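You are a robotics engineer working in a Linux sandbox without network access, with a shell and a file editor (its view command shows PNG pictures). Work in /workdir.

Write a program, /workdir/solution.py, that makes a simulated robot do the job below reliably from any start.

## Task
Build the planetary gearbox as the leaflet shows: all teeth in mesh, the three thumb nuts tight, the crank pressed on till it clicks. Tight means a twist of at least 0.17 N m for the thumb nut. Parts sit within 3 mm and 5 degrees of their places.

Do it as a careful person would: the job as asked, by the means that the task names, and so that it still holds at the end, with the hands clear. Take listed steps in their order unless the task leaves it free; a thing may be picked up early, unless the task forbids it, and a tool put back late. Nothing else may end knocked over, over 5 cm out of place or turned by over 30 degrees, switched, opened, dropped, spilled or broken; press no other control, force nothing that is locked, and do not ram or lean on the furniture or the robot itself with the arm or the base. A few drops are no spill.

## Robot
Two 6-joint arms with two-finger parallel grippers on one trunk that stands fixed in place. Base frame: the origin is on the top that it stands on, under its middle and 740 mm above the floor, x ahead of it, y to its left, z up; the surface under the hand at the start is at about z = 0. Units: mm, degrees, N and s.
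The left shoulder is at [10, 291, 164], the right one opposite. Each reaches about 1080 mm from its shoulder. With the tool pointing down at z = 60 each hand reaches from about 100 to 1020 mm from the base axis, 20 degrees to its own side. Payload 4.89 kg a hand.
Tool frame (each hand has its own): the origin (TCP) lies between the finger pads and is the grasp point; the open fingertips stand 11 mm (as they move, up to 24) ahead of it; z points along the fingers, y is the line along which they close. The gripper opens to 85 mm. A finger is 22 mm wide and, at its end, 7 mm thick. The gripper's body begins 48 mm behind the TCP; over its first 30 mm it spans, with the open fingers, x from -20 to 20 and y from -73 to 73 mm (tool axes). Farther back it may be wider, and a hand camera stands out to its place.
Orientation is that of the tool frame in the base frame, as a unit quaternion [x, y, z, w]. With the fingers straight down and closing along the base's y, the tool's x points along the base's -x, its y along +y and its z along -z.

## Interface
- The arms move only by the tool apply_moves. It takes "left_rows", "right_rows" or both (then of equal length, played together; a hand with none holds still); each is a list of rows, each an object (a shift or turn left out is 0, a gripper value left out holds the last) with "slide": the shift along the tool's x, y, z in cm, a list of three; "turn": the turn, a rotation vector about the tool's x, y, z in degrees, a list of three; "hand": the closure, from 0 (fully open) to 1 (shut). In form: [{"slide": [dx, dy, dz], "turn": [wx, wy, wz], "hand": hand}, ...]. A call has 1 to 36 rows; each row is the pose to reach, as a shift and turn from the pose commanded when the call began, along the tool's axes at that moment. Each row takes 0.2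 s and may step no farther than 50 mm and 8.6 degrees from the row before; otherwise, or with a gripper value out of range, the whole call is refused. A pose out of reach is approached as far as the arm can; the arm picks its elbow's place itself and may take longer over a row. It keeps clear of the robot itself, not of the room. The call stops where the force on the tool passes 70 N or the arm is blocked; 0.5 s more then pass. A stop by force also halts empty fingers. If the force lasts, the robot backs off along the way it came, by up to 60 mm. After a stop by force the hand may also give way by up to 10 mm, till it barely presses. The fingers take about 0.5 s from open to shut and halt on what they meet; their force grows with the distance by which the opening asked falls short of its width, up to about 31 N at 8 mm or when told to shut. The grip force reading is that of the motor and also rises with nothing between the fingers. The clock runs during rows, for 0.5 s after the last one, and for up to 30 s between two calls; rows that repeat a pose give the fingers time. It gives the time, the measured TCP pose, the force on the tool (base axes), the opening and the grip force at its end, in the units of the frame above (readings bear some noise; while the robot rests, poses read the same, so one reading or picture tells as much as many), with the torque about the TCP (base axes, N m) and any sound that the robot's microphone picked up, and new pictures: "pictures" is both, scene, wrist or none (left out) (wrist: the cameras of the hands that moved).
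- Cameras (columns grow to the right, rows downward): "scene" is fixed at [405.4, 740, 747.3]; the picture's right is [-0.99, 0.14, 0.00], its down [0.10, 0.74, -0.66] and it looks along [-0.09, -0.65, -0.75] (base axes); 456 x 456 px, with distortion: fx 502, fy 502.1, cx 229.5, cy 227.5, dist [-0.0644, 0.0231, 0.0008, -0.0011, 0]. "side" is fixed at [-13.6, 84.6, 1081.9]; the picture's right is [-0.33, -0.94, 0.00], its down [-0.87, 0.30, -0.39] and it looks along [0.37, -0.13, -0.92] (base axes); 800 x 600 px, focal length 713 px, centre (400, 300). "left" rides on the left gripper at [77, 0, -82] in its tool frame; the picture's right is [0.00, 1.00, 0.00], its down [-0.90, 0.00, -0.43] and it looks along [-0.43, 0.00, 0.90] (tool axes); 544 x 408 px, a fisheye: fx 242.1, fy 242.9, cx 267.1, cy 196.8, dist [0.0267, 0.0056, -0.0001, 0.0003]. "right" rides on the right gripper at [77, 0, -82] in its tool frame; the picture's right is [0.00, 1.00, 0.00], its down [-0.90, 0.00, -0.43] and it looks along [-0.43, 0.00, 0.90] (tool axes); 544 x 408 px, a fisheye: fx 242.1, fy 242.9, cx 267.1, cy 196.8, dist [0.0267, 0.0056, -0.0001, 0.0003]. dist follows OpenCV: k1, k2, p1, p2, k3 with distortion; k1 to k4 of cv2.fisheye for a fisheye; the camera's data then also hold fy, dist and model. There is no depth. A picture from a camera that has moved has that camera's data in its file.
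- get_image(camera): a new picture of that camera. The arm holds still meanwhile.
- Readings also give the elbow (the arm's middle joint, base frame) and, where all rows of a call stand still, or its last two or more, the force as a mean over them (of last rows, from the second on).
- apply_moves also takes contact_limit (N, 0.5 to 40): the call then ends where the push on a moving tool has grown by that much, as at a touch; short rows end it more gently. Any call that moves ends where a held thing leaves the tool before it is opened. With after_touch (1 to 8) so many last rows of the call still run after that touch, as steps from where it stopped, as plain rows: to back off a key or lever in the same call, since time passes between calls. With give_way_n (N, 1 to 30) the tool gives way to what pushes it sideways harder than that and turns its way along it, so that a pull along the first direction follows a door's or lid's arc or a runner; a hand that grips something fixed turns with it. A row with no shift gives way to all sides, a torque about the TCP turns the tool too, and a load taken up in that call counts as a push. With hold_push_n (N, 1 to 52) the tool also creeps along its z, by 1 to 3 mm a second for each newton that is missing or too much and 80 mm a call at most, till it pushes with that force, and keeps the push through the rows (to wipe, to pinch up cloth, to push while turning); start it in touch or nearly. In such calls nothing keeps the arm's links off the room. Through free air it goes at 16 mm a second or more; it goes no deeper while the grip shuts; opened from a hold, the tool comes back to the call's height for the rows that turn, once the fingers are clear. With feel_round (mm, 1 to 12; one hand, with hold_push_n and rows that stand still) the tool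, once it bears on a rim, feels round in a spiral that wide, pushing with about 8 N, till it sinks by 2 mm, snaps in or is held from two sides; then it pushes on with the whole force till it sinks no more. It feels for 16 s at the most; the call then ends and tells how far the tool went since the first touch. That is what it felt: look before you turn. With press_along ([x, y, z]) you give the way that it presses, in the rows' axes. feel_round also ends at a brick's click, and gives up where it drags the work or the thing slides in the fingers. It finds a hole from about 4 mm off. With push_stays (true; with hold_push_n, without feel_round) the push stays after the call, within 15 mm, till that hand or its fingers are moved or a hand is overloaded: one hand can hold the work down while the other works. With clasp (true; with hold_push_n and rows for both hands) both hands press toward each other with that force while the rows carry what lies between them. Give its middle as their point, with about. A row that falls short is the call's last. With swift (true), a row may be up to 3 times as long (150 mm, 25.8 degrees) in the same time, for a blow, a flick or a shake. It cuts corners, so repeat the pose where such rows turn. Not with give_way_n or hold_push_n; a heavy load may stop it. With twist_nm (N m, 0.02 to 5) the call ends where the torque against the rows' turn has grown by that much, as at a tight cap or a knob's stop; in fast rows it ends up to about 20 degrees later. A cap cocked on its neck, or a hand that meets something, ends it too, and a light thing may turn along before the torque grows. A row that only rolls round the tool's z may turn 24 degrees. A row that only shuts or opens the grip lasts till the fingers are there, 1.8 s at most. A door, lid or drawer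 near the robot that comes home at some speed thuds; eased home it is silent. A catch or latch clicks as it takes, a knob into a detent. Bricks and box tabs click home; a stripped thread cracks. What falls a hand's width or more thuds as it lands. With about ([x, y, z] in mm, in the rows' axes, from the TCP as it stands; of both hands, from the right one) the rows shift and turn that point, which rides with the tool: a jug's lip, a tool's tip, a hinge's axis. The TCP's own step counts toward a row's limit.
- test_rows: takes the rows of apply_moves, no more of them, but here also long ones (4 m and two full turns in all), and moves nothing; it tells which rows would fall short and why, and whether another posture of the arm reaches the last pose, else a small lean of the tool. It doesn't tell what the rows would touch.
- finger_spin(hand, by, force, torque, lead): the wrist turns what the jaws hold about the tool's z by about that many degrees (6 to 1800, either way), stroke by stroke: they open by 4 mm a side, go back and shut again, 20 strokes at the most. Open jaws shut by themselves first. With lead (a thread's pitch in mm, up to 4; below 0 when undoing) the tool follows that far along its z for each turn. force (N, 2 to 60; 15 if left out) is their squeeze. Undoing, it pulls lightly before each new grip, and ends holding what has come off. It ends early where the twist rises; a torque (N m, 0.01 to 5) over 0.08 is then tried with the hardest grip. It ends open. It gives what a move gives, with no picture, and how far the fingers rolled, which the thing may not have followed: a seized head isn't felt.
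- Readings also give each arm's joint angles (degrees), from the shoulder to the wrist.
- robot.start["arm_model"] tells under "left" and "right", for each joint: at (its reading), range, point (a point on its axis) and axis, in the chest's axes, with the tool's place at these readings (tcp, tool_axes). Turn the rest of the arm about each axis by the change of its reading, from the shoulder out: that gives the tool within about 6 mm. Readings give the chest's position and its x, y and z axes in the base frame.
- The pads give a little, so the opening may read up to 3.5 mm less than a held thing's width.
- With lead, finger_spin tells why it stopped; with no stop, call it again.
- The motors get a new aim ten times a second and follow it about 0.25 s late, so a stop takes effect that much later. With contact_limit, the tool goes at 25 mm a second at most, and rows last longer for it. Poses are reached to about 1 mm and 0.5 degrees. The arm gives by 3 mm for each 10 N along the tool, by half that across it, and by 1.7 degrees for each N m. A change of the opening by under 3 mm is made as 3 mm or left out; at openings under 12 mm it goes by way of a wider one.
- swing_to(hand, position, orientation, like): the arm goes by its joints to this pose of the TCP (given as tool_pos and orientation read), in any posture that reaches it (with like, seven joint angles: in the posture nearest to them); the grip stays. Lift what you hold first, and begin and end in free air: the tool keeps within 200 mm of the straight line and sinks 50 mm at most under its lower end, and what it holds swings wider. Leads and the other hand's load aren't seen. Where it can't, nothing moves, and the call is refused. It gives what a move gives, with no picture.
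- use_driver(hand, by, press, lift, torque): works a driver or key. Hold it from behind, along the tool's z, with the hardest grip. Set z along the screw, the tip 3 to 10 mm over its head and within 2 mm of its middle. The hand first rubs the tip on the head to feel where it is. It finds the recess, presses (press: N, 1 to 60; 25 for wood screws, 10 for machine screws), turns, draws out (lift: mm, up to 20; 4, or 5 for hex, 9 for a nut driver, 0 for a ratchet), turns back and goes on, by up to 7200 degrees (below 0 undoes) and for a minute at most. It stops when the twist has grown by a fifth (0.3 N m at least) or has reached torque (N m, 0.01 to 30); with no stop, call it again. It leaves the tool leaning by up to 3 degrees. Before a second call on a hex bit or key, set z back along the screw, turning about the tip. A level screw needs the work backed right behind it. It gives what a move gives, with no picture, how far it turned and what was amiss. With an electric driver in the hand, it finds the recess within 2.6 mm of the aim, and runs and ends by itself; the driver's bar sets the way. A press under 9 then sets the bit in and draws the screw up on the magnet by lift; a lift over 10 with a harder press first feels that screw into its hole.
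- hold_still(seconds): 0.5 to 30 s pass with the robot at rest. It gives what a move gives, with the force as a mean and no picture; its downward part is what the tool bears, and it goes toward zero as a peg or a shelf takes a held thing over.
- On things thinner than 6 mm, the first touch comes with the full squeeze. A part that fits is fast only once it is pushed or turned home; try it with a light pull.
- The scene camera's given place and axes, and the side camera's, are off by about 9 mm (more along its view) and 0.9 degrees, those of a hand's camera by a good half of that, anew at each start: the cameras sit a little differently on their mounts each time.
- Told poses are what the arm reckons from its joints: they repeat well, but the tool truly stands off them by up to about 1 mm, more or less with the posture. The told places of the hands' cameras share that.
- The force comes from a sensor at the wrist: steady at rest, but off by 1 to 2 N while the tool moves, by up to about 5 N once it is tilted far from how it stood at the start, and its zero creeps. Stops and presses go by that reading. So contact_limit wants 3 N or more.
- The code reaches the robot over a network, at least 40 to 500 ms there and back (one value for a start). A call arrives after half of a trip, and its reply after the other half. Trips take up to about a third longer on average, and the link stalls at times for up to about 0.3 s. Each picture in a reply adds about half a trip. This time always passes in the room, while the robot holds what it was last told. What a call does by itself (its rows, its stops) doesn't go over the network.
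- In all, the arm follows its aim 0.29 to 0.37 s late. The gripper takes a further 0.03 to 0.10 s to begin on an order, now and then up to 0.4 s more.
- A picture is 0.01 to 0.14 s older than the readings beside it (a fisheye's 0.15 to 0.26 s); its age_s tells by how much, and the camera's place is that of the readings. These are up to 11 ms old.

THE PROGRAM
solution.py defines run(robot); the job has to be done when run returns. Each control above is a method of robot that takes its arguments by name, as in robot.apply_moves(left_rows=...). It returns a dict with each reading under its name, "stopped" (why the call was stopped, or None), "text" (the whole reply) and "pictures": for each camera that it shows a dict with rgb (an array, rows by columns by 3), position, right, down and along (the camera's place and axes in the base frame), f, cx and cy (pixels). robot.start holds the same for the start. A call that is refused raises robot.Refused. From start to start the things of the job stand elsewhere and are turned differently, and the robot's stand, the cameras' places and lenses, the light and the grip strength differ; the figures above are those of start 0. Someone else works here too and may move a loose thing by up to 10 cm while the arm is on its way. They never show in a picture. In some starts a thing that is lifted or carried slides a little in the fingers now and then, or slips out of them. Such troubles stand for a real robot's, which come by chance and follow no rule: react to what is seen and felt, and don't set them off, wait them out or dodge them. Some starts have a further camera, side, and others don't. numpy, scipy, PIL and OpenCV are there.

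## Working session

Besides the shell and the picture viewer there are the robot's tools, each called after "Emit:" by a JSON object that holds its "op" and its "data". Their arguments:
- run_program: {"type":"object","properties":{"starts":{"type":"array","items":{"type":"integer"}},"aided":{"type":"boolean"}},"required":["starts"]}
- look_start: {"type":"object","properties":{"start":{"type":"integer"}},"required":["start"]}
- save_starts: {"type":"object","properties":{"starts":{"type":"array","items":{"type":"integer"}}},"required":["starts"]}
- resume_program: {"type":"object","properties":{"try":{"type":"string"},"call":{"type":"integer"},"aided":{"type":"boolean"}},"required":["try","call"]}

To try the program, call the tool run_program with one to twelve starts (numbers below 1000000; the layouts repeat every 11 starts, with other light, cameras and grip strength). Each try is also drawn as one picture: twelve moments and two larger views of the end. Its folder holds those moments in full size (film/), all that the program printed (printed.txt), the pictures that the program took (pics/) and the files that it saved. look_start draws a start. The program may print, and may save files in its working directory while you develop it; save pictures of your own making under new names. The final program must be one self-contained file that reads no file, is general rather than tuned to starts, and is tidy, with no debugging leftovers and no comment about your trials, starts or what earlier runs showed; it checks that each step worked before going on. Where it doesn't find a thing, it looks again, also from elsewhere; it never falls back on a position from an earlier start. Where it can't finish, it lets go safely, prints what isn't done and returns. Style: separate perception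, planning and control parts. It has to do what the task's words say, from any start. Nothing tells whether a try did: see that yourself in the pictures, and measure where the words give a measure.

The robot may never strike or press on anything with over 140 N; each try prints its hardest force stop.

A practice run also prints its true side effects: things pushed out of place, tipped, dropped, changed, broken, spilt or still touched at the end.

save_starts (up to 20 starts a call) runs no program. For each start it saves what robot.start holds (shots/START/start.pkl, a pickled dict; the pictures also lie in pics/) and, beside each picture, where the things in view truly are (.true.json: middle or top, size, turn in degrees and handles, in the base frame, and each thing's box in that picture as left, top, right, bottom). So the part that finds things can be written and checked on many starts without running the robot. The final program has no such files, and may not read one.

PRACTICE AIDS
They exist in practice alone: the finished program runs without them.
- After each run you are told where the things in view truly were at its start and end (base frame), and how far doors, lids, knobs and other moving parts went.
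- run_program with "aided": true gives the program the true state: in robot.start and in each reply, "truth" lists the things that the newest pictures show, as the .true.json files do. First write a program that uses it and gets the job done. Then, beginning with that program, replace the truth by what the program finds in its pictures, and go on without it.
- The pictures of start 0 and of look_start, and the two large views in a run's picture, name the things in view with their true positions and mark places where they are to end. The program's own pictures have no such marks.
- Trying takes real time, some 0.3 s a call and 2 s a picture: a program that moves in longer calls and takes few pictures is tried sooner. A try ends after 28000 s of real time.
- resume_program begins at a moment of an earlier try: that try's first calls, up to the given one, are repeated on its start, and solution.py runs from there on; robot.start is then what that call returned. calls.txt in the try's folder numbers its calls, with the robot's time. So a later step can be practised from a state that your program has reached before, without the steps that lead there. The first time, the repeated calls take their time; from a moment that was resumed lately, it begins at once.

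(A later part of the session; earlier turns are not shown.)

```bash
cd /workdir; sed -n 1,330p dev/src/c_perception.py
```

```text
# ======================================================================================================
# Perception
# ======================================================================================================

@dataclass
class Mount:
    """How a hand camera sits on its tool."""
    told: np.ndarray                                                    # in the tool's frame, as the robot tells it
    offset: np.ndarray = field(default_factory=lambda: np.zeros(3))     # of told camera places from told tool places
    correction: np.ndarray = field(default_factory=lambda: np.eye(4))   # from the told camera to the true one


def camera_pose(picture):
    result = pose(picture['position'])
    axes = np.stack([picture['right'], picture['down'], picture['along']], 1)
    result[:3, :3] = Rotation.from_matrix(axes).as_matrix()
    return result


def sample(image, pixels):
    """Interpolated values of an image at pixels of any shape (..., 2)."""
    flat = np.asarray(pixels, np.float32).reshape(-1, 2)
    padded = np.resize(flat, (len(flat) // 256 + 1, 256, 2))
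    values = cv2.remap(image, padded, None, cv2.INTER_LINEAR, borderMode=cv2.BORDER_CONSTANT)
    return values.reshape(-1, *image.shape[2:])[:len(flat)].reshape(*pixels.shape[:-1], *image.shape[2:])


class View:
    """One picture of a hand's fisheye camera, scaled so that the bare table is white with a brightness of 1."""

    def __init__(self, picture, mount, reading, opening, screens):
        self.mount, self.opening = mount, opening
        self.reading = reading      # the tool pose last read
        self.screens = screens      # balls that stand for the robot's links
        self.stated = camera_pose(picture)
        self.focal = np.array([picture['f'], picture.get('fy', picture['f'])])
        self.middle = np.array([picture['cx'], picture['cy']])
        self.distortion = np.array(picture['dist'], float)[:4]
        rgb = np.asarray(picture['rgb'], np.float32)
        self.free = self._free_pixels(rgb)
        self.image = rgb / self._table_colour(rgb[self.free > 0][::7])
        self.hue, self.saturation, self.value = cv2.split(
            cv2.cvtColor(cv2.GaussianBlur(self.image, (0, 0), 0.7), cv2.COLOR_RGB2HSV))
        self._likeness = {}

    @property
    def told(self):
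        return shifted(self.stated, -self.mount.offset)

    @property
    def tool(self):
        return self.told @ inverse(self.mount.told)

    @property
    def camera(self):
        return self.told @ self.mount.correction

    @property
    def eye(self):
        return self.camera[:3, 3]

    def from_tool(self):
        """The same picture with the tool's frame in place of the base frame."""
        view = copy.copy(self)
        view.stated = shifted(self.mount.told, self.mount.offset)
        return view

    def _free_pixels(self, rgb):
        """Mask of the pixels that lie inside the lens's circle and do not show the gripper."""
        height, width = rgb.shape[:2]
        pixels = np.stack(np.meshgrid(np.arange(0, width, 2), np.arange(0, height, 2)), -1) + 0.5
        to_tool = inverse(self.tool)
        rays = (self.rays(pixels) @ to_tool[:3, :3].T).reshape(-1, 3).astype(np.float32)
        free = np.linalg.norm((pixels - self.middle) / self.focal, axis=-1).ravel() < 1.1
        for low, high in gripper_boxes(self.opening):
            near, far = box_crossing(transform(to_tool, self.eye).astype(np.float32), rays, low - 0.7, high + 0.7)
            free &= near >= far
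        mask = cv2.resize(free.reshape(pixels.shape[:2]).astype(np.float32), (width, height),
                          interpolation=cv2.INTER_NEAREST)
        return cv2.erode(mask, np.ones((3, 3)), borderValue=0)

    @staticmethod
    def _table_colour(colours):
        value = colours.max(1)
        grey = (value - colours.min(1) < 0.27 * value) & (value > 0.6 * np.percentile(value, 85))
        return np.median(colours[grey] if grey.sum() > 50 else colours, 0) + 1.0

    def _bend(self, angle):
        return 1.0 + np.polyval([*self.distortion[::-1], 0.0], angle * angle)

    def lens(self, points):
        """Pixels of points given in the camera's frame."""
        off_axis = np.hypot(points[..., 0], points[..., 1]) + 1e-9
        angle = np.arctan2(off_axis, points[..., 2])
        return self.middle + self.focal * points[..., :2] * (angle * self._bend(angle) / off_axis)[..., None]

    def project(self, points):
        return self.lens(transform(inverse(self.camera), points))

    def rays(self, pixels):
        bent = (pixels - self.middle) / self.focal
        size = np.linalg.norm(bent, axis=-1) + 1e-9
        angle = size
        for _ in range(4):
            angle = size / self._bend(angle)
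        local = np.concatenate([bent * (np.sin(angle) / size)[..., None], np.cos(angle)[..., None]], -1)
        return local @ self.camera[:3, :3].T

    def on_level(self, pixels, z):
        """Where the rays through these pixels meet a level plane."""
        rays = self.rays(np.asarray(pixels, float))
        return self.eye + rays * ((z - self.eye[2]) / np.minimum(rays[..., 2], -1e-3))[..., None]

    def sees(self, points):
        return sample(self.free, self.project(points)) > 0.99

    def pixels_per_mm(self, point):
        return self.focal[0] / np.linalg.norm(point - self.eye)

    def likeness(self, colour):
        """Map of how much each pixel looks like a part of this colour, from 0 to 1."""
        if colour not in self._likeness:
            self._likeness[colour] = self._compute_likeness(colour).astype(np.float32)
        return self._likeness[colour]

    def _compute_likeness(self, colour):
        vivid = ramp(self.saturation, 0.2, 0.42) * ramp(self.saturation * self.value, 0.04, 0.1)
        if colour == 'table':
            return ramp(self.saturation, 0.3, 0.2) * ramp(self.value, 0.4, 0.55)
        if colour == 'paper':
            return ramp(self.saturation, 0.3, 0.2) * ramp(self.value, 0.9, 1.4)
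        if colour == 'dark':
            return ramp(self.value, 0.62, 0.4) * (1 - ramp(self.saturation * self.value, 0.14, 0.24))
        if colour == 'black':
            return ramp(self.value / self._background(), 0.75, 0.5) * (1 - ramp(self.saturation * self.value, 0.1, 0.18))
        if colour == 'white':
            return ramp(self.value / self._background(), 1.06, 1.18) * (1 - vivid)
        if colour == 'steel':
            smooth = cv2.medianBlur(np.clip(self.image * 140, 0, 255).astype(np.uint8), 35) / 140.0
            return ramp(np.linalg.norm(self.image - smooth, axis=2), 0.05, 0.25)
        return vivid * ramp(np.abs(wrap(self.hue - colour)), 17.0, 9.0)

    def _background(self):
        """Brightness of the table round each pixel."""
        table_like = (self.free > 0) & (self.saturation < 0.2) & (self.value > 0.5)
        small = (np.where(table_like, np.minimum(self.value, 1.8), 1.0)[::4, ::4] * 140).astype(np.uint8)
        return cv2.resize(cv2.medianBlur(small, 27), self.value.shape[::-1]).astype(np.float32) / 140.0

    def edge_feature(self, colour, crease):
        """Map that is higher on the inner side of a part's edge than on the outer side."""
        if colour in ('dark', 'black'):
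            return 1.0 / (self.value + 0.1)
        if colour == 'white':
            return (self.value * (1.0 - self.saturation) + 0.05) ** 2
        return (self.likeness(colour) * self.value if crease else self.likeness(colour)) + 0.2


# ---- Fitting a model's edges to pictures -------------------------------------------------------------

@dataclass
class Edges:
    """Points on a model (in its frame) with the pixels where the picture shows them."""
    view: View
    points: np.ndarray
    pixels: np.ndarray
    normals: np.ndarray
    sought: int

    def misfit(self, model_to_camera):
        return ((self.view.lens(transform(model_to_camera, self.points)) - self.pixels) * self.normals).sum(1)


@dataclass
class Fit:
    pose: np.ndarray
    support: float      # share of the model's visible edge points that lie on an edge of the picture
    count: int          # number of those points


def depths(thing, view, pixels):
    to_thing = inverse(thing.pose)
    return thing.kind.solid.hit(transform(to_thing, view.eye), view.rays(pixels) @ to_thing[:3, :3].T)


def visible_edges(thing, view, others, with_creases):
    """The model's edge points that the view should show: points, pixels, outward normals, crease or outline."""
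    solid = thing.kind.solid
    eye = transform(inverse(thing.pose), view.eye)
    to_eye, sides = eye[:2] - solid.points[:, :2], solid.corners
    facing = [sides[:, k] * to_eye[:, 1] - sides[:, k + 1] * to_eye[:, 0] for k in (0, 2)]
    index = np.flatnonzero(facing[0] * facing[1] <= 0)
    pixels = view.project(transform(thing.pose, solid.points[index]))
    tangents = view.project(transform(thing.pose, solid.points[index] + 0.2 * solid.along[index])) - pixels
    distance = np.linalg.norm(solid.points[index] - eye, axis=1)
    normals = unit(tangents)[:, ::-1] * (1, -1)
    keep = np.linalg.norm(tangents, axis=1) > 0.06 * view.focal[0] / distance
    keep &= np.minimum(sample(view.free, pixels + 2 * normals), sample(view.free, pixels - 2 * normals)) > 0.99
    index, pixels, normals, distance = index[keep], pixels[keep], normals[keep], distance[keep]

    ahead, behind = (depths(thing, view, pixels + side * normals) for side in (0.7, -0.7))
    outline = np.isfinite(ahead) != np.isfinite(behind)
    outward = np.where(np.isfinite(ahead), -1.0, 1.0)
    crease = np.zeros(len(index), bool)
    if with_creases:
        to_local = thing.pose[:3, :3]
        sunk = [solid.points[index, 2] - eye[2] - np.minimum(depths(thing, view, pixels + side * normals), 1e4)
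                * (view.rays(pixels + side * normals) @ to_local)[:, 2] for side in (2.0, -2.0)]
        level = [np.abs(drop) < 0.55 for drop in sunk]
        crease = solid.on_top[index] & ~outline & ((level[0] & (sunk[1] > 0.7)) | (level[1] & (sunk[0] > 0.7)))
        outward = np.where(crease, np.where(level[0], -1.0, 1.0), outward)
    keep = outline | crease
    index, pixels, distance, crease = index[keep], pixels[keep], distance[keep], crease[keep]
    normals = (normals * outward[:, None])[keep]

    keep = np.isfinite(depths(thing, view, pixels - 2.5 * normals))
    keep &= crease | np.isinf(depths(thing, view, pixels + 3.0 * normals))
    for other in others:
        for side in (-2.5, 2.5):
            depth = depths(other, view, pixels + side * normals)
            keep &= np.isinf(depth) if other.kind.colour == thing.kind.colour else depth > distance - 1.0
    return solid.points[index[keep]], pixels[keep], normals[keep], crease[keep]


def find_edges(thing, view, reach, others=()):
    """Searches across each of the model's edges, `reach` pixels either way, for that edge in the picture."""
    points, pixels, normals, crease = visible_edges(thing, view, others, thing.kind.creases and reach <= 4)
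    if not len(points):
        return Edges(view, points, pixels, normals, 0)
    offsets = np.arange(-reach - 2.5, reach + 2.51, 0.5)
    lines = pixels[:, None] + offsets[None, :, None] * normals[:, None]
    colours = sample(view.image, lines)
    slope = ndimage.gaussian_filter1d(np.linalg.norm(colours[:, 2:] - colours[:, :-2], axis=2), 1.0, axis=1)[:, 3:-3]
    feature = sample(view.edge_feature(thing.kind.colour, False), lines)
    if crease.any():
        feature[crease] = sample(view.edge_feature(thing.kind.colour, True), lines[crease])
    drop = (1.0 - feature[:, 8:] / np.maximum(feature[:, :-8], 1e-3))[:, 1:-1]
    free = sample(view.free, lines)
    offsets = offsets[5:-5]
    before, here, after = slope[:, :-2], slope[:, 1:-1], slope[:, 2:]
    usable = (here >= before) & (here > after) & (drop > 0.15) & (np.minimum(free[:, 9:-1], free[:, 1:-9]) > 0.5)
    score = usable * drop * np.sqrt(here) * (1.0 - 0.3 * (offsets / reach) ** 2)
    best = np.arange(len(points)), score.argmax(1)
    peak = offsets[best[1]] + 0.25 * (before - after)[best] / np.minimum((before - 2 * here + after)[best], -1e-6)
    found = score[best] > 0
    return Edges(view, points[found], (pixels + peak[:, None] * normals)[found], normals[found], len(points))


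def nudged(frame, change, pivot):
    """The pose shifted by change[:3] and turned by change[3:6] about the point `pivot` of its own frame."""
    return shifted(turned_about(frame, transform(frame, pivot), change[3:6]), change[:3])


def refine(kinds, start, views, spread, others=(), reaches=(6, 3, 2, 2), expected=None):
    """Fits the pose shared by rigidly joined models. `spread` tells how far the three shifts and three turns may
    plausibly lie from the expected pose."""
    expected = start if expected is None else expected
    pivot = kinds[0].solid.skin.mean(0) * UP
    change = np.zeros(7)
    change[:3] = transform(start, pivot) - transform(expected, pivot)
    change[3:6] = turn_of(start @ inverse(expected))
    spread = np.array([*spread, 0.3])       # the last unknown is how far blur moves all edges outward
    found = []

    def misfits(values):
        placed = nudged(expected, values, pivot)
        return [edges.misfit(to_camera @ placed) + values[6] for edges, to_camera in found]

    def residuals(values, softness):
        weighted = [np.sign(misfit) * np.sqrt(np.log1p((misfit / softness) ** 2)) * softness
                    / (0.8 * np.sqrt(max(len(misfit), 150) / 150)) for misfit in misfits(values)]
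        return np.concatenate(weighted + [values / spread])

    for reach in reaches:
        placed = nudged(expected, change, pivot)
        found = [(find_edges(Thing(kind, placed), view, reach, others), inverse(view.camera))
                 for view in views for kind in kinds]
        change = change + least_squares(lambda step: residuals(change + step, 0.3 * reach), np.zeros(7),
                                        x_scale=np.minimum(spread, 1), max_nfev=10).x
    count = sum(int((np.abs(misfit) < 1.0).sum()) for misfit in misfits(change))
    return Fit(nudged(expected, change, pivot), count / max(1, sum(edges.sought for edges, _ in found)), count)


def align(mount, views):
    """Splits the step from the tool's told place to the camera's into a part that turns with the tool and one that
    does not; the views have to be turned in different ways."""
    turns = np.vstack([np.c_[view.reading[:3, :3], np.eye(3)] for view in views] + [0.2 * np.eye(6)[3:]])
    steps = np.concatenate([(view.stated - view.reading)[:3, 3] for view in views] + [np.zeros(3)])
    mount.told[:3, 3], mount.offset = np.linalg.lstsq(turns, steps, rcond=None)[0].reshape(2, 3)


def calibrate(mount, views, plate):
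    """Finds the mount's correction from views of the base plate. Returns the plate's fit."""
    values = np.zeros(8)
    spread = np.array([8.0, 8.0, 15.0, 1.0, 1.0, 1.0, 50.0, 50.0])
    found = []

    def misfits(trial):
        correction, placed = pose(trial[:3], trial[3:6]), shifted(plate, (*trial[6:], 0))
        return np.concatenate([edges.misfit(inverse(edges.view.told @ correction) @ placed) for edges in found])

    for reach in (36, 18, 8, 4, 2, 2):
        found = [find_edges(Thing(BASE, shifted(plate, (*values[6:], 0))), view, reach) for view in views]
        values = values + least_squares(lambda step: np.r_[misfits(values + step), (values + step) / spread],
                                        np.zeros(8), loss='soft_l1', f_scale=0.1 * reach, max_nfev=20).x
        mount.correction = pose(values[:3], values[3:6])
    count = int((np.abs(misfits(values)) < 1.0).sum())
    return Fit(shifted(plate, (*values[6:], 0)), count / max(1, sum(edges.sought for edges in found)), count)


# ---- Finding a part's pose without a close guess ----------------------------------------------------

def match_silhouette(kind, guess, view, radius):
    """Slides the model's silhouette up to `radius` mm over the part's colour. Returns the score and the pose."""
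    points = transform(guess, kind.solid.skin)
    centre = points.mean(0)
    scale = view.pixels_per_mm(centre)
    pixels = np.round(view.project(points)).astype(int)
    margin = int(radius * scale) + 2
    low, high = pixels.min(0) - 3, pixels.max(0) + 4
    if (high - low).max() > 900 or not view.sees(points[::20]).any():
        return -np.inf, guess
    shape = np.zeros((high - low)[::-1], np.float32)
    shape[pixels[:, 1] - low[1], pixels[:, 0] - low[0]] = 1.0
    shape = cv2.morphologyEx(shape, cv2.MORPH_CLOSE, np.ones((int(1.5 * scale) + 2,) * 2), borderValue=0)
    likeness = view.likeness(kind.colour)
    evidence = (likeness - (1.0 - likeness) * np.maximum(view.likeness('table'), 0.3)) * view.free
    window = cv2.warpAffine(evidence, np.c_[np.eye(2), margin - low], tuple(int(n) for n in high - low + 2 * margin))
    _, score, _, corner = cv2.minMaxLoc(cv2.matchTemplate(window, shape, cv2.TM_CCORR))
```

```bash
cd /workdir; sed -n 330,650p dev/src/c_perception.py
```

```text
    _, score, _, corner = cv2.minMaxLoc(cv2.matchTemplate(window, shape, cv2.TM_CCORR))
    moved = view.on_level(view.project(centre) + np.array(corner) - margin, centre[2])
    return score / scale ** 2, shifted(guess, moved - centre)


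@cache
def fallen_poses(kind):
    """The ways other than upright in which a part can lie on the table: its centre of mass is lowest in them."""
    solid = kind.solid
    rows, columns = np.nonzero(solid.heights > 0)
    tops = solid.heights[rows, columns]
    mass_centre = np.average(np.c_[solid.low[:2] + np.c_[columns, rows] * solid.CELL, (tops + solid.low[2]) / 2],
                             axis=0, weights=tops - solid.low[2])
    spins, tips = np.meshgrid(np.arange(0.0, max(kind.period, 1), 3.0), np.arange(45.0, 180.1, 3.0), indexing='ij')
    turns = Rotation.from_euler('zx', np.c_[spins.ravel(), tips.ravel()], degrees=True)
    ups = turns.inv().apply(UP)
    lows = (ups @ solid.points[::2].T).min(1)
    heights = (ups @ mass_centre - lows).reshape(spins.shape)
    stable = (heights <= ndimage.minimum_filter(heights, 7, mode=('wrap', 'nearest'))) & (heights < 32.0) & (tips > 45.0)
    ways = []
    for index in sorted(np.flatnonzero(stable), key=lambda index: heights.flat[index]):
        if all(ups[index] @ way[2, :3] < 0.97 for way in ways) and not (kind.reversible and ups[index, 2] < -0.9):
            ways.append(pose((0, 0, -lows[index]), turns[index].as_rotvec(degrees=True)))
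    return ways


def locate_lying(kind, way, period, near, views, radius, others):
    """Best fit of a part that lies in a given way, which looks the same after a turn by `period`."""
    matches = []
    for yaw in np.arange(0, max(period, 1), 5.0 if period < 360 else 10.0):
        guess = upright(0, 0, 0, yaw) @ way
        guess = shifted(guess, (np.asarray(near) - Thing(kind, guess).centre) * (1, 1, 0))
        matches.append(match_silhouette(kind, guess, views[0], radius))
    matches.sort(key=lambda match: -match[0])
    fits = [Fit(matches[0][1], 0.0, 0)]
    for score, guess in matches[:3]:
        if score > 0.3 * kind.area[0] and score > 0.8 * matches[0][0]:
            guess = match_silhouette(kind, guess, views[0], 4.0)[1]
            fits.append(refine([kind], guess, views, (20, 20, 0.8, 0.01, 0.01, 20), others))
    return max(fits, key=lambda fit: fit.support)


def locate(kind, near, views, ways, radius=25.0, others=()):
    """Best fit of a part that lies in one of these ways within `radius` of a point; the first view is the best."""
    return max((locate_lying(kind, way, kind.period if abs(way[2, 2]) > 0.99 else 360, near, views, radius, others)
                for way in ways), key=lambda fit: fit.support)


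def usual_poses(kind):
    return [np.eye(4)] + (fallen_poses(kind)[:2] if kind is CRANK else [])


def all_poses(kind):
    return [np.eye(4)] + fallen_poses(kind)


def locate_in_hand(kind, start, view, others):
    """Fit, in the tool's frame, of a held part. It can slide along the pads and swing between them."""
    others = [Thing(other.kind, inverse(view.tool) @ other.pose) for other in others]
    return refine([kind], start, [view.from_tool()], (3, 0.7, 3, 0.7, 5, 1.5), others, (10, 5, 3, 2))


def seen_apart(kind, first, second, view):
    """How far apart two poses of a held part lie across the line of sight; along it, one picture tells little."""
    view, points = view.from_tool(), [Thing(kind, frame).points for frame in (first, second)]
    pixels = np.linalg.norm(view.project(points[0]) - view.project(points[1]), axis=1).mean()
    return pixels / view.pixels_per_mm(points[0].mean(0))


def best_turn(things, centre, views):
    """The turn about an upright axis, of a third of a circle at most, that best lays the things on their colours."""
    def agreement(turn):
        frame = turned_about(np.eye(4), centre, turn * UP)
        return sum(sample(view.likeness(thing.kind.colour) * view.free, view.project(transform(frame, thing.points))).sum()
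                   for thing in things for view in views)

    return max(np.arange(-60.0, 60.0, 1.5), key=agreement)


def locate_square(sun, views, others):
    """The sun's teeth look the same after a turn by one tooth; its square end tells which turn is the true one."""
    def count(turn):
        found = [find_edges(Thing(SUN, sun @ upright(0, 0, 0, turn)), view, 3, others) for view in views]
        return sum(((np.abs(edges.misfit(inverse(edges.view.camera) @ sun @ upright(0, 0, 0, turn))) < 1.3)
                    & (edges.points[:, 2] > SQUARE_FOOT)).sum() for edges in found)

    note('square', [count(turn) for turn in (0.0, 30.0, -30.0)])
    return sun @ upright(0, 0, 0, max((0.0, TOOTH_PITCH, -TOOTH_PITCH), key=count))


def locate_studs(plate, views, others=()):
    """The base's pose, given where its plate is: tries every turn and fits the best one."""
    turns = np.arange(-60.0, 60.0, 1.0)
    axis = (STUD_PLACES[:, None] + np.linspace(40.0, 56.0, 6)[:, None] * UP).reshape(-1, 3)
    points = np.array([transform(plate @ upright(0, 0, 0, turn), axis) for turn in turns])
    score = sum(sample(view.likeness('steel') * view.free, view.project(points)).sum(1) for view in views)
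    best = turns[ndimage.gaussian_filter1d(score, 1.0, mode='wrap').argmax()]
    return refine([BASE, STUDS], plate @ upright(0, 0, 0, best), views, (5, 5, 0.8, 0.01, 0.01, 5), others, (4, 3, 2))


# ---- Searching the table -----------------------------------------------------------------------------

@dataclass
class Sighting:
    place: np.ndarray
    weight: float
    view: View


def in_sight(eye, point, balls):
    """Whether the line from the eye to the point passes clear of all the balls."""
    ray = np.asarray(point) - eye
    share = np.clip((balls[:, :3] - eye) @ ray / (ray @ ray), 0.0, 1.0)
    return bool(np.all(np.linalg.norm(eye + share[:, None] * ray - balls[:, :3], axis=1) > balls[:, 3]))


def sightings(kind, view):
    """Patches of the part's colour and size that have bare table round them."""
    mask = ((view.likeness(kind.colour) > 0.5) & (view.free > 0)).astype(np.uint8)
    count, labels, stats, centres = cv2.connectedComponentsWithStats(cv2.morphologyEx(mask, cv2.MORPH_CLOSE, np.ones((3, 3))))
    for label in np.flatnonzero(stats[1:, cv2.CC_STAT_AREA] > 15) + 1:
        place = view.on_level(centres[label], kind.solid.skin[:, 2].mean())
        scale = view.pixels_per_mm(place)
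        steepness = unit(view.eye - place)[2]
        area = stats[label, cv2.CC_STAT_AREA] / scale ** 2
        if steepness < 0.55 or not kind.area[0] * steepness < area < kind.area[1]:
            continue
        distance = cv2.distanceTransform((labels != label).astype(np.uint8), cv2.DIST_L2, 3)
        margin = (distance > 2.5) & (distance < 4.5 + 5.0 * scale)
        bare = (view.likeness('table') * view.free)[margin].mean()
        darkness = np.median(view.value[labels == label]) / max(np.median(view.value[margin]), 0.1)
        if bare > 0.6 and (kind.colour != 'black' or darkness < 0.6) and in_sight(view.eye, place, view.screens):
            weight = view.likeness(kind.colour)[labels == label].mean() * bare ** 2 * scale * steepness
            yield Sighting(place, weight * min(1.0, area / (1.5 * kind.area[0])), view)


def grouped(found, radius=30.0):
    """Sightings of the same place, with the best sighting and the best group first."""
    groups = []
    for sighting in sorted(found, key=lambda sighting: -sighting.weight):
        group = next((group for group in groups if flat_distance(group[0].place, sighting.place) < radius), None)
        groups.append([sighting]) if group is None else group.append(sighting)
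    return sorted(groups, key=lambda group: -sum(sighting.weight for sighting in group))


def leaflet_points(across, up):
    """Points on the leaflet's face in its own frame; `up` runs from 0 at its lower edge to 1 at its top."""
    across, up = np.broadcast_arrays(across, up)
    return np.stack([up * LEAFLET_DEPTH, across, up * LEAFLET_HEIGHT], -1)


def locate_leaflet(views):
    """The pose at which the leaflet's lower and side edges best part paper from what is round it."""
    cell, ups = 4.0, np.array([0.0, 0.12, 0.24, 0.36, 0.48])
    xs, ys = np.arange(200.0, 1000.0, cell), np.arange(-700.0, 700.0, cell)
    maps = []
    for up in ups:
        points = np.stack(np.broadcast_arrays(xs[:, None], ys, up * LEAFLET_HEIGHT), -1)
        total, weight = 0.0, 0.05
        for view in views:
            pixels = view.project(points)
            trust = sample(view.free, pixels) * (300.0 / np.linalg.norm(points - view.eye, axis=-1)) ** 3
            total, weight = total + trust * sample(view.likeness('paper'), pixels), weight + trust
        maps.append(total / weight)
    half = LEAFLET_WIDTH / 2
    edge = [(0, (0, y), (1, 0)) for y in np.linspace(-half + 10, half - 10, 12)]
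    edge += [(k, (ups[k] * LEAFLET_DEPTH + 8, side * half), (0, -side)) for k in range(len(ups)) for side in (-1, 1)]

    def contrast(turn):
        total = 0.0
        for level, point, inward in edge:
            inner, outer = (transform(upright(0, 0, 0, turn), (*np.add(point, depth * np.array(inward)), 0))[:2] / cell
                            for depth in (5.0, -5.0))
            inside, outside = (np.roll(maps[level], -np.round(shift).astype(int), (0, 1)) for shift in (inner, outer))
            total = total + np.clip(inside - outside, -0.2, 0.3) + 0.1 * inside
        return total

    turns = np.arange(-25.0, 25.1, 1.0)
    scores = np.array([contrast(turn) for turn in turns])[:, :-40, 70:-70]
    turn, row, column = np.unravel_index(scores.argmax(), scores.shape)
    return Fit(upright(xs[row], ys[column + 70], 0, turns[turn]), float(scores.max()) / (0.4 * len(edge)), len(edge))


def leaflet_balls(leaflet):
    """The leaflet's face and the foot behind it."""
    across = np.linspace(-LEAFLET_WIDTH / 2, LEAFLET_WIDTH / 2, 30)[:, None]
    face = leaflet_points(across, np.linspace(0.0, 1.0, 22))
    foot = leaflet_points(across, np.linspace(0.0, LEAFLET_FOOT / LEAFLET_DEPTH, 12)) * (1, 1, 0)
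    return balls_at(transform(leaflet, np.concatenate([face, foot], 1)), 11.0)


class Scene:
    """What is known of where the things are."""

    def __init__(self, leaflet):
        self.leaflet = leaflet_balls(leaflet)
        self.base = None
        self.parts = []

    def loose(self, kind):
        return [part for part in self.parts if part.kind is kind and not part.mounted]

    def mounted(self, kind=None):
        return [part for part in self.parts if part.mounted and kind in (None, part.kind)]

    def gearbox(self):
        return [Thing(BASE, self.base), Thing(STUDS, self.base), *self.mounted()] if self.base is not None else []

    def things(self):
        return self.gearbox() + [part for part in self.parts if not part.mounted]

    def _move_gearbox(self, start, end):
        """Moves the base and all that is mounted in the way that takes one pose to another."""
        motion = end @ inverse(start)
        self.base = levelled(motion @ self.base, 0.0)
        for part in self.mounted():
            part.pose = levelled(motion @ part.pose, part.pose[2, 3])

    def _turn_carrier(self, carrier, end):
        """Gives the carrier a new pose; the planets go with it and roll in the ring."""
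        turn = wrap(yaw_of(end) - yaw_of(carrier.pose))
        for planet in self.mounted(PLANET):
            planet.pose = upright(*(end @ inverse(carrier.pose) @ planet.pose)[:3, 3], yaw_of(planet.pose) - 2.0 * turn)
        carrier.pose = end

    def track(self, views, load=None):
        """Follows the gearbox, which slides easily on the table, and the parts that can turn in it. Returns
        whether the views show them near where they were."""
        held = [Thing(load.kind, view.tool @ load.pose) for view in views if load]

        def fitted(kinds, start, shift, turn, reaches):
            others = [part for part in self.mounted() if part.kind not in kinds] + held
            fit = refine(kinds, start, views, (shift, shift, 0.5, 0.01, 0.01, turn), others, reaches)
            note('   ', kinds[0].name, show(fit.pose), round(fit.support, 2), fit.count, 'moved', (fit.pose - start)[:3, 3])
            return levelled(fit.pose, start[2, 3]) if fit.support > 0.5 and fit.count > 40 else None

        wide, narrow = (10, 5, 3, 2), (4, 3, 2)
        for ring in self.mounted(RING):
            placed = fitted([RING], ring.pose, 10.0, 5.0, wide)
            if placed is None:
                return False
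            self._move_gearbox(ring.pose, placed)
        if not self.mounted(SPACER):
            placed = fitted([BASE, STUDS], self.base, 10.0, 3.0, narrow if self.mounted() else wide)
            if placed is None and not self.mounted():
                return False
            self.base = self.base if placed is None else placed
        for carrier in self.mounted(CARRIER) if load and load.kind in (PLANET, SUN) else []:
            placed = fitted([CARRIER], carrier.pose, 1.0, 4.0, (6, 3, 2))
            if placed is None:
                return load.kind is SUN
            self._turn_carrier(carrier, placed)
        for sun in [] if self.mounted(BRIDGE) else self.mounted(SUN):
            placed = fitted([SUN], sun.pose, 1.0, 4.0, narrow)
            sun.pose = sun.pose if placed is None else placed
        return True

    def find_gearbox(self, view):
        """Looks for the gearbox in a wide circle round where it was, and for how it and its carrier are turned."""
        if not self.mounted():
            plate = locate_lying(BASE, np.eye(4), 0, self.base[:3, 3], [view], 130.0, ())
            note('find base', show(plate.pose), plate.support)
            if plate.support > 0.4:
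                self.base = levelled(locate_studs(upright(*plate.pose[:2, 3], 0.0, yaw_of(self.base)), [view]).pose, 0.0)
            return
        ring = self.mounted(RING)[0]
        found = match_silhouette(RING, ring.pose, view, 130.0)[1]
        for _ in range(2):
            self._move_gearbox(ring.pose, found)
            turn = best_turn(self.mounted(RING) + self.mounted(BRIDGE) + self.mounted(NUT), ring.pose[:3, 3], [view])
            self._move_gearbox(ring.pose, ring.pose @ upright(0, 0, 0, turn))
            found = match_silhouette(RING, ring.pose, view, 8.0)[1]
        for carrier in self.mounted(CARRIER):
            turn = best_turn([carrier, *self.mounted(PLANET)], ring.pose[:3, 3], [view])
            self._turn_carrier(carrier, carrier.pose @ upright(0, 0, 0, turn))
        note('find gearbox', show(ring.pose), [show(c.pose) for c in self.mounted(CARRIER)])

    def find(self, kind, views):
        """Groups of sightings of this kind of part on the open table, the surest first."""
        others = [thing for thing in self.things() if thing.kind is not kind or thing.mounted]
        taken = np.vstack([thing.points[:, :2] for thing in others] + [self.leaflet[:, :2]])
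        found = [sighting for view in views for sighting in sightings(kind, view)
                 if in_sight(view.eye, sighting.place, self.leaflet)
                 and np.linalg.norm(taken - sighting.place[:2], axis=1).min() > 11.0]
        return [group for group in grouped(found) if sum(sighting.weight for sighting in group) > 0.45]

    def missing(self, kind):
        return kind.count - len(self.mounted(kind)) - len(self.loose(kind))

    def update(self, views):
        """Notes the loose parts that the views show, and forgets those whose places they show to be bare.
        Returns the parts that were not known before."""
        new = []
        for kind in LOOSE_KINDS:
            unseen = self.loose(kind)
            for group in self.find(kind, views)[:kind.count - len(self.mounted(kind))]:
                part = min(unseen, key=lambda part: flat_distance(part.centre, group[0].place), default=None)
                if part is not None and flat_distance(part.centre, group[0].place) < 14.0:
                    unseen.remove(part)
                    continue
                fit = locate(kind, group[0].place, [group[0].view], usual_poses(kind))
                note('new', kind.name, show(fit.pose), round(fit.support, 2), self.missing(kind))
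                if self.missing(kind) > 0 or (fit.support > 0.6 and all(
                        flat_distance(part.centre, Thing(kind, fit.pose).centre) > 10.0 for part in self.loose(kind))):
                    new.append(Thing(kind, fit.pose))
                    self.parts.append(new[-1])
            for part in unseen:
                if any(self._bare(part, view) for view in views):
                    note('gone', kind.name, show(part.pose))
                    self.parts.remove(part)
        return new

    def _bare(self, part, view):
        """Whether the view shows the part's place from near by, with nothing of its colour there."""
        pixels = view.project(part.points)
        return bool(view.sees(part.points).all() and view.pixels_per_mm(part.centre) > 0.55
                    and in_sight(view.eye, part.centre, np.vstack([view.screens, self.leaflet]))
                    and sample(view.likeness(part.kind.colour), pixels).mean() < 0.1
                    and sample(view.likeness('table'), pixels).mean() > 0.8)
```

```bash
cd /workdir; cat dev/src/d_planning.py
```

```text
# ======================================================================================================
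# Planning
# ======================================================================================================

class Chain:
    """Kinematics of one arm with its elbow up. The left arm is the mirror image of the right one."""

    def __init__(self, model, chest):
        points, axes = np.array(model['point']) + chest, np.array(model['axis'])
        self.side = float(np.sign(points[0, 1]))
        self.mirror = np.diag([1.0, -self.side, 1.0, 1.0])
        self.foot = points[0]
        self.upper, self.fore = (np.linalg.norm(np.cross(points[b] - points[a], axes[1])) for a, b in ((1, 3), (3, 4)))
        self.offset = abs((points[5] - points[0]) @ axes[1])
        self.wrist = abs((points[6] - points[5]) @ axes[5])
        self.hand = abs((np.array(model['tcp']) + chest - points[5]) @ axes[6])
        self.limits = np.delete(np.array(model['range'], float), 2, 0) + (1.5, -1.5)
        self.limits[4] = 25.0, 155.0        # away from the wrist's singular postures

    def _frames(self, joints):
        steps = [pose(transform(self.mirror, self.foot), (0, 0, joints[0])),
                 pose((0, self.offset, 0), (0, joints[1], 0)),
                 pose((0, 0, self.upper), (0, joints[2], 0)),
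                 pose((0, 0, self.fore), (0, -joints[3], 0)),
                 pose((self.wrist, 0, 0), (90.0 - joints[4], 0, 0)),
                 pose((0, 0, -self.hand), (0, 180, 0)) @ pose(turn=(0, 0, joints[5]))]
        return [self.mirror @ frame @ self.mirror for frame in itertools.accumulate(steps, np.matmul)]

    def tool(self, joints):
        return self._frames(joints)[-1]

    def joints(self, tool):
        """Joint angles that give this tool pose, or None."""
        tool = self.mirror @ tool @ self.mirror
        along = tool[:3, 2]
        wrist = tool[:3, 3] - self.hand * along - transform(self.mirror, self.foot)
        radius = np.hypot(wrist[0], wrist[1])
        if radius < self.offset + 10.0:
            return None
        swing = bearing(wrist) - np.degrees(np.arcsin(self.offset / radius))
        ahead, across = heading(swing), heading(swing + 90.0)
        link = unit(np.cross(along, across))
        out, up = (wrist - self.wrist * link) @ ahead, (wrist - self.wrist * link)[2]
        cosine = (out ** 2 + up ** 2 - self.upper ** 2 - self.fore ** 2) / (2 * self.upper * self.fore)
        if abs(cosine) > 0.97:
            return None
        elbow = np.arccos(cosine)
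        shoulder = np.arctan2(out, up) - np.arctan2(self.fore * np.sin(elbow), self.upper + self.fore * cosine)
        joints = np.degrees([0.0, shoulder, elbow, shoulder + elbow + np.arctan2(link[2], link @ ahead),
                             np.arccos(along @ across), np.arctan2(link @ tool[:3, 1], -link @ tool[:3, 0])])
        joints[0], joints[3] = wrap(swing), wrap(joints[3] - 100.0) + 100.0
        return joints if np.all((self.limits[:, 0] < joints) & (joints < self.limits[:, 1])) else None

    def balls(self, joints):
        """The links as balls: those from the pedestal to the elbow, and those from there to the wrist."""
        turret, upper, fore, first, second, _ = self._frames(joints)
        inward = -self.side
        near = [beads(turret, (0, 0, 30 - self.foot[2]), (0, 0, 40 - self.foot[2]), 76),
                beads(turret, (0, 0, -70), (0, 0, 15), 60), beads(turret, (0, 0, 0), (0, inward * 155, 0), 60),
                beads(upper, (0, 0, 0), (0, 0, self.upper), 50), beads(fore, (0, -inward * 130, 0), (0, 15 * inward, 0), 57)]
        far = [beads(fore, (0, -inward * 127, 200), (0, -inward * 127, self.fore), 39),
               beads(first, (0, -inward * 145, 0), (0, 0, 0), 40), beads(first, (-10, 0, 0), (self.wrist, 0, 0), 40),
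               beads(second, (0, 0, 20), (0, 0, -100), 40)]
        return np.vstack(near), np.vstack(far)


# ---- Keeping clear -----------------------------------------------------------------------------------

CAMERA_AND_PLUG = np.array([((38.0, -17.0, -126.0), (100.0, 17.0, -75.0)), ((-56.0, -25.0, -122.0), (-38.0, 25.0, -77.0))])
CAMERA_PLACE = np.array([77.0, 0.0, -82.0])
TRUNK = beads(np.eye(4), (0, 0, 0), (0, 0, 350), 38)
HOVER = 45.0                # height over a grip from which the hand goes straight down
TRAVEL_HEIGHTS = (112.0, 140.0, 180.0, 250.0, 330.0)        # over any loose part, wherever it may have got to
CORNERS = np.array(list(itertools.product((0, 1), repeat=3)))


def hand_boxes(opening):
    return np.concatenate([gripper_boxes(opening), CAMERA_AND_PLUG])


def lowest(boxes, frame):
    return transform(frame, boxes[:, CORNERS, np.arange(3)])[..., 2].min()


def box_gap(boxes, frame, balls, ample=15.0):
    """Least distance between boxes given in a frame and balls, or `ample` where it is greater."""
    points, reach = frame[:3, :3].T @ (balls[:, :3] - frame[:3, 3]).T, balls[:, 3] + ample
    low, high = boxes[:, 0, :, None], boxes[:, 1, :, None]
    near = ((points > low.min(0) - reach) & (points < high.max(0) + reach)).all(0)
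    points = np.ascontiguousarray(points[:, near])
    outside = np.maximum(low - points, points - high)
    distance = np.sqrt((np.maximum(outside, 0.0) ** 2).sum(1)) + np.minimum(outside.max(1), 0.0)
    return (distance - balls[near, 3]).min(initial=ample)


def ball_gap(these, those):
    return (cdist(these[:, :3], those[:, :3]) - these[:, 3, None] - those[:, 3]).min(initial=np.inf)


def line(start, end, step=40.0, turn_step=8.0):
    """Poses from after `start` to `end` on a straight line."""
    shift, turn = end[:3, 3] - start[:3, 3], turn_of(end @ inverse(start))
    count = int(np.ceil(max(np.linalg.norm(shift) / step, np.linalg.norm(turn) / turn_step, 0.5)))
    return [shifted(turned_about(start, start[:3, 3], share * turn), share * shift)
            for share in np.arange(1, count + 1) / count]


def nearest_on_path(path, tool):
    poses = path[:1] + [step for a, b in zip(path, path[1:]) for step in line(a, b, 0.1, 0.1)]
    return min(poses, key=lambda step: np.linalg.norm((step - tool)[:3, 3]) + np.linalg.norm(turn_of(step @ inverse(tool))))


def sweep(chain, start, end):
    """Poses from after `start` to `end`, with all joints moving evenly; None if either is out of reach."""
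    first, last = chain.joints(start), chain.joints(end)
    if first is None or last is None:
        return None
    poses = [chain.tool(joints) for joints in np.linspace(first, last, 13)]
    longest = max(len(line(a, b, 3.0, 0.6)) for a, b in zip(poses, poses[1:]))
    return [chain.tool(joints) for joints in np.linspace(first, last, longest + 1)[1:]]


class Room:
    """What one arm has to keep clear of: the table, the things on it, the other arm and its own links."""

    def __init__(self, chain, things, leaflet, other_arm):
        self.chain, self.leaflet = chain, leaflet
        self.robot = np.vstack([TRUNK, other_arm])
        self.other_arm = other_arm
        self.things = np.vstack([leaflet] + [balls_at(thing.points, 1.0) for thing in things])

    def gap(self, tool, opening, load=None):
        """How far the hand and its load (a thing in the tool's frame) stay from the table and the things.
        Minus infinity where the arm cannot take the pose."""
        joints = self.chain.joints(tool)
        if joints is None:
            return -np.inf
        (near, far), boxes = self.chain.balls(joints), hand_boxes(opening)
        robot = np.vstack([near, self.robot])
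        if (ball_gap(far, near) < 45.0 or ball_gap(near, self.other_arm) < 30.0 or (far[:, 2] - far[:, 3]).min() < 20.0
                or ball_gap(far, np.vstack([self.robot, self.leaflet])) < 25.0 or box_gap(boxes, tool, robot, 25.0) < 23.0):
            return -np.inf
        gap = min(lowest(boxes, tool), box_gap(boxes, tool, self.things))
        if load is not None:
            box, frame = np.array([(load.kind.solid.low, load.kind.solid.high)]), tool @ load.pose
            gap = min(gap, lowest(box, frame), box_gap(box, frame, self.things),
                      10.0 + (cdist(transform(tool, load.points[::8]), robot[:, :3]) - robot[:, 3]).min())
        return gap

    def allows(self, tool, opening, rise=HOVER):
        """Whether the hand can come straight down to this pose from `rise` above it."""
        return all(self.gap(shifted(tool, share * rise * UP), opening) > least
                   for share, least in ((0.0, 0.4), (1.0, 6.0), (0.5, 1.0), (0.2, 0.4)))

    def allows_spin(self, tool, opening):
        """Whether the wrist can make its strokes of half a turn, clockwise from this pose."""
        poses = [tool @ pose(turn=(0, 0, turn)) for turn in np.arange(0.0, 181.0, 15.0)]
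        return (all(self.gap(step, opening) > 0.4 for step in poses)
                and np.ptp([self.chain.joints(step)[5] for step in poses]) < 181.0)

    def routes(self, start, goal, opening, load=None):
        """Clear paths from start to goal, the lowest first: up, across by the joints, and down."""
        midway = tool_down(self.chain.foot * (1, 1, 0) + (350.0, -100.0 * self.chain.side, 0.0))
        heights = (0.0, 60.0, 90.0) * (flat_distance(start[:3, 3], goal[:3, 3]) < 90.0) + TRAVEL_HEIGHTS
        for via, height in itertools.product(([], [midway]), heights):
            stops = [at_height(stop, max(stop[2, 3], height)) for stop in (start, *via, goal)]
            sweeps = [sweep(self.chain, a, b) for a, b in zip(stops, stops[1:])]
            if all(poses is not None for poses in sweeps):
                across = sum(sweeps, [])
                up, down = (line(a, b) if abs(a[2, 3] - b[2, 3]) > 0.1 else []
                            for a, b in ((start, stops[0]), (stops[-1], goal)))
                least = min(12.0, max(0.0, min(self.gap(stop, opening, load) for stop in (stops[0], stops[-1])) - 1.0))
                if (all(self.gap(tool, opening, load) > least for tool in across)
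                        and all(self.gap(tool, opening, load) > 0.0 for tool in up + down)):
                    yield up + across + down

    def viewpoints(self, point, yaw, distance, opening, load=None, slant=5.0):
        """Tool poses from which the camera sees the point from about this distance, the fittest first.
        `slant` is how far toward the fingers the line of sight should lie from the tool's z."""
        options = itertools.product(np.arange(-180.0, 180.0, 30.0), (0.0, -20.0, -40.0, 20.0),
                                    (0.0, 12.0, 24.0, -15.0), (1.0, 1.25, 1.6))
        for turn, lean, more, farther in sorted(options, key=lambda option: np.abs(option) @ (0.01, 0.06, 0.04, 2.5)):
            angle = np.radians(slant + more)
            tool = tool_down((0, 0, 0), yaw + turn, lean)
            sight = farther * distance * tool[:3, :3] @ (-np.sin(angle), 0.0, np.cos(angle))
            tool = shifted(tool, point - sight - tool[:3, :3] @ CAMERA_PLACE)
            if slant + more < 31.0 and self.gap(tool, opening, load) > 10.0:
                screens = np.vstack([self.chain.balls(self.chain.joints(tool))[0], self.other_arm, self.leaflet])
                if in_sight(point - sight, point - 0.2 * sight, screens + (0, 0, 0, 15.0)):
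                    yield tool


# ---- Grips -------------------------------------------------------------------------------------------

@dataclass
class Handle:
    """A place to grip a part: an upright line midway between the pads, and the yaws that the tool may have there."""
    place: np.ndarray
    bottom: float
    top: float
    width: float
    yaws: tuple
    for_mounting: bool = True


ALL_ROUND = tuple(np.arange(0.0, 360.0, 15.0))
CENTRE = np.zeros(3)
HANDLES = {
    RING: [Handle(57.25 * heading(stud + offset), 3.0, 20.0, 12.0, (stud + offset - 90.0, stud + offset + 90.0))
           for stud in STUD_ANGLES for offset in (35.0, 45.0, 55.0, 65.0, 75.0, 85.0)],
    CARRIER: [Handle(30.0 * heading(angle), 1.5, 8.0, 20.0, (angle,)) for angle in PIN_ANGLES]
    + [Handle(30.0 * heading(angle), 1.5, 8.0, 20.0, (angle + 180.0,), False) for angle in PIN_ANGLES]
    + [Handle(place, 10.0, 27.0, 10.0, ALL_ROUND[::2], False) for place in PIN_PLACES],
    PLANET: [Handle(CENTRE, 13.5, 24.0, 20.0, ALL_ROUND)],
    SUN: [Handle(CENTRE, 25.0, 41.0, 18.0, ALL_ROUND)],
    SPACER: [Handle(CENTRE, 2.0, 15.0, 15.0, ALL_ROUND)],
    BRIDGE: [Handle(CENTRE, 6.5, 14.0, 31.0, ALL_ROUND)]
    + [Handle(35.0 * heading(angle), 1.5, 5.0, 17.5, (angle, angle + 180.0), False) for angle in STUD_ANGLES],
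    NUT: [Handle(CENTRE, 3.0, 13.0, 23.5, ALL_ROUND)],
    CRANK: [Handle(CENTRE, 2.0, 12.0, 24.0, (0.0, 180.0)),
            Handle(np.array([37.8, 0.0, 0.0]), 16.0, 36.0, 14.0, ALL_ROUND, False)],
}


@dataclass(eq=False)
class Grip:
    tool: np.ndarray        # in the part's frame
    width: float
    cost: float

    @property
    def opening(self):
        return self.width + 12.0


def grip_at(handle, yaw, lean=0.0, sideways=0.0, depth=None):
    """The grip that has the handle's middle `depth` behind the fingertips and `sideways` off the pads' middle."""
    full_depth = (handle.top - handle.bottom) / 2
    depth = full_depth if depth is None else min(depth, full_depth)
    middle = handle.place + (handle.bottom + full_depth) * UP
    tool = tool_down(middle, yaw, lean) @ pose((-sideways, 0, depth - fingertip_reach(handle.width)))
    return Grip(tool, handle.width, abs(sideways) / 8.0 + (full_depth - depth) / 8.0)


def mounting_grips(kind):
    return [grip_at(handle, yaw) for handle in HANDLES[kind] if handle.for_mounting for yaw in handle.yaws]


def moving_grips(part, way):
    """Grips that fit the part and clear the table both as it lies and as it would lie in the given way."""
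    own = balls_at(part.kind.solid.sparse, 0.0)
    for handle in HANDLES[part.kind]:
        boxes = hand_boxes(handle.width + 2.0)
        for yaw, lean in itertools.product(handle.yaws, np.arange(-180.0, 180.0, 5.0)):
            turn = tool_down((0, 0, 0), yaw, lean)
            ups = [(frame @ turn)[2, :3] for frame in (part.pose, way)]
            if all(abs(up[1]) < 0.2 and -0.72 < up[0] < 0.87 and up[2] < 0 for up in ups):
                options = [grip_at(handle, yaw, lean, sideways, depth)
                           for sideways in (0.0, -3.5, 3.5, -7.0, 7.0) for depth in (None, 4.5, 2.5)]
                for grip in sorted(options, key=lambda grip: grip.cost):
                    if (min(lowest(boxes, frame @ grip.tool) for frame in (part.pose, way)) > 1.2
                            and box_gap(boxes, grip.tool, own) > 0.7):
                        grip.cost += sum((up[0] / 0.6) ** 2 + (up[0] / 0.7) ** 6 + (up[1] / 0.15) ** 2 for up in ups)
                        yield grip
                        break


# ---- Where the parts go ------------------------------------------------------------------------------

SEAT_HEIGHTS = {RING: 10.0, CARRIER: 10.0, PLANET: 18.0, SUN: 18.0, SPACER: 30.0, BRIDGE: 45.0, NUT: 50.0, CRANK: 59.0}


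def vacant(places, parts):
    return [place for place in places if all(flat_distance(place, part.pose[:3, 3]) > 10.0 for part in parts)]


def seats(kind, scene):
    """The poses, all alike, in which the next part of this kind may sit in the gearbox."""
    base, height = scene.base, SEAT_HEIGHTS[kind]
    centre = base[:2, 3]
    if kind in (RING, CARRIER, BRIDGE):
        return [upright(*centre, height, yaw_of(base) + turn) for turn in (0.0, 120.0, 240.0)]
    turns = np.arange(0.0, 360.0, TOOTH_PITCH)
    if kind in (SPACER, NUT):
        place = vacant(transform(base, STUD_PLACES), scene.mounted(kind))[0]
        return [upright(*place[:2], height, turn) for turn in turns]
    if kind is CRANK:
        sun = scene.mounted(SUN)[0].pose
        return [upright(*sun[:2, 3], height, yaw_of(sun) + turn) for turn in turns[::3]]
    # The ring has three times a planet's teeth and the sun as many, which sets their turns by the carrier's.
    ring, carrier = yaw_of(scene.mounted(RING)[0].pose), scene.mounted(CARRIER)[0].pose
    orbit = yaw_of(carrier) + PIN_ANGLES[0] - ring
    if kind is SUN:
        return [upright(*centre, height, ring + TOOTH_PITCH / 2 + 4.0 * orbit + turn) for turn in turns]
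    place = vacant(transform(carrier, PIN_PLACES), scene.mounted(PLANET))[0]
    return [upright(*place[:2], height, ring - 2.0 * orbit + turn) for turn in turns]


def free_places(part, scene):
    """Points on the table before the robot with room all round for the part and the hand, the best first."""
    size = np.linalg.norm(part.kind.solid.sparse - part.kind.solid.skin.mean(0), axis=1).max()
    taken = np.vstack([thing.points[::6, :2] for thing in scene.things() if thing is not part] + [scene.leaflet[:, :2]])
    places = np.array(list(itertools.product(np.arange(160.0, 521.0, 20.0), np.arange(-440.0, 441.0, 20.0))))
    spare = cdist(places, taken).min(1) - size
    cost = np.linalg.norm(places - part.centre[:2], axis=1) / 250.0 - np.minimum(spare, 70.0) / 25.0
    chosen = []
    for index in np.argsort(cost):
        if spare[index] > 22.0 and all(flat_distance(places[index], place) > 35.0 for place in chosen):
            chosen.append(places[index])
    return chosen


@dataclass
class Plan:
    hand: str
    grip: Grip
    goal: np.ndarray        # the part's pose when it is let go
    mounts: bool


def strain(chain, tool):
    """How near the arm is to the ends of its range; it does not reach far over to the other arm's side."""
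    joints = chain.joints(tool)
    if joints is None or tool[1, 3] * chain.side < -230.0:
        return np.inf
    return (joints[5] / 150.0) ** 4 + ((joints[2] - 120.0) / 45.0) ** 4


def seatings(kind, goals, rooms):
    """For each hand and grip, the goals into which they can set a part of this kind."""
    verdicts, found = {}, {}
    for (hand, room), grip, goal in itertools.product(rooms.items(), mounting_grips(kind), goals):
        tool = goal @ grip.tool
        posture = hand, *np.round(tool[:2, 3]), round(tool_yaw(tool)) % 360
        if posture not in verdicts:
            verdicts[posture] = (strain(room.chain, tool) < np.inf and room.allows(tool, grip.width + 7.0, 80.0)
                                 and (kind is not NUT or room.allows_spin(tool, grip.opening)))
        if verdicts[posture]:
            found.setdefault((hand, grip), []).append(goal)
    return found


def plan_mounting(start, choices, rooms, tools):
    """The best of the seatings by which an upright part can be taken from where it stands, or None."""
    options = []
    for (hand, grip), goals in choices.items():
        chain, pick = rooms[hand].chain, start @ grip.tool
        cost = strain(chain, pick) + flat_distance(pick[:3, 3], chain.foot) / 100.0
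        cost += abs(wrap(tool_yaw(pick) - tool_yaw(tools[hand]))) / 90.0
        if cost < np.inf:
            costs = [strain(chain, goal @ grip.tool) + abs(wrap(yaw_of(goal) - yaw_of(start))) / 180.0 for goal in goals]
            options.append((cost + min(costs), Plan(hand, grip, goals[int(np.argmin(costs))], True)))
    return next((plan for _, plan in sorted(options, key=lambda option: option[0])
                 if rooms[plan.hand].allows(start @ plan.grip.tool, plan.grip.opening)), None)


def moves(part, way, places, rooms, tools):
    """Plans by which the part can be put down on the table, lying in the given way; a few for each good grip."""
    options = []
    for grip, (hand, room) in itertools.product(moving_grips(part, way), rooms.items()):
        pick = part.pose @ grip.tool
        cost = grip.cost + strain(room.chain, pick) + flat_distance(pick[:3, 3], room.chain.foot) / 150.0
        options.append((cost + abs(wrap(tool_yaw(pick) - tool_yaw(tools[hand]))) / 180.0, hand, grip))
    feasible = (option[1:] for option in sorted(options, key=lambda option: option[0])[:200]
                if option[0] < np.inf and rooms[option[1]].allows(part.pose @ option[2].tool, option[2].opening))
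    for hand, grip in itertools.islice(feasible, 8):
        room, turn = rooms[hand], tool_yaw(part.pose @ grip.tool) - tool_yaw(way @ grip.tool)
        turned = [upright(0, 0, 0, turn + more) @ way for more in (0.0, -45.0, 45.0, -90.0, 90.0, -135.0, 135.0)]
        centred = [shifted(goal, Thing(part.kind, goal).centre * (-1, -1, 0)) for goal in turned]
        goals = (shifted(goal, (*place, 0.0)) for place in places for goal in centred)
        goals = itertools.islice((goal for goal in goals if strain(room.chain, goal @ grip.tool) < 1.0), 400)
        for goal in itertools.islice((goal for goal in goals if room.allows(goal @ grip.tool, grip.opening)), 30):
            yield Plan(hand, grip, goal, False)


def plan_step(part, scene, rooms, tools):
    """How to mount the part, or else how to put it down so that it can be mounted or at least be stood upright."""
    kind = part.kind
    choices = seatings(kind, seats(kind, scene), rooms)
    plan = plan_mounting(part.pose, choices, rooms, tools) if part.standing else None
    if plan is not None or not choices:
        return plan
    places = free_places(part, scene)
    for plan in itertools.islice(moves(part, np.eye(4), places, rooms, tools), 90):
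        if plan_mounting(plan.goal, choices, rooms, tools) is not None:
            return plan
    for way in fallen_poses(kind):
        onward = list(moving_grips(Thing(kind, way), np.eye(4)))[:40]
        for plan in itertools.islice(moves(part, way, places, rooms, tools), 40 if onward else 0):
            if any(strain(room.chain, plan.goal @ grip.tool) < 1.0 and room.allows(plan.goal @ grip.tool, grip.opening + 10.0)
                   for grip in onward for room in rooms.values()):
                return plan
    return None
```

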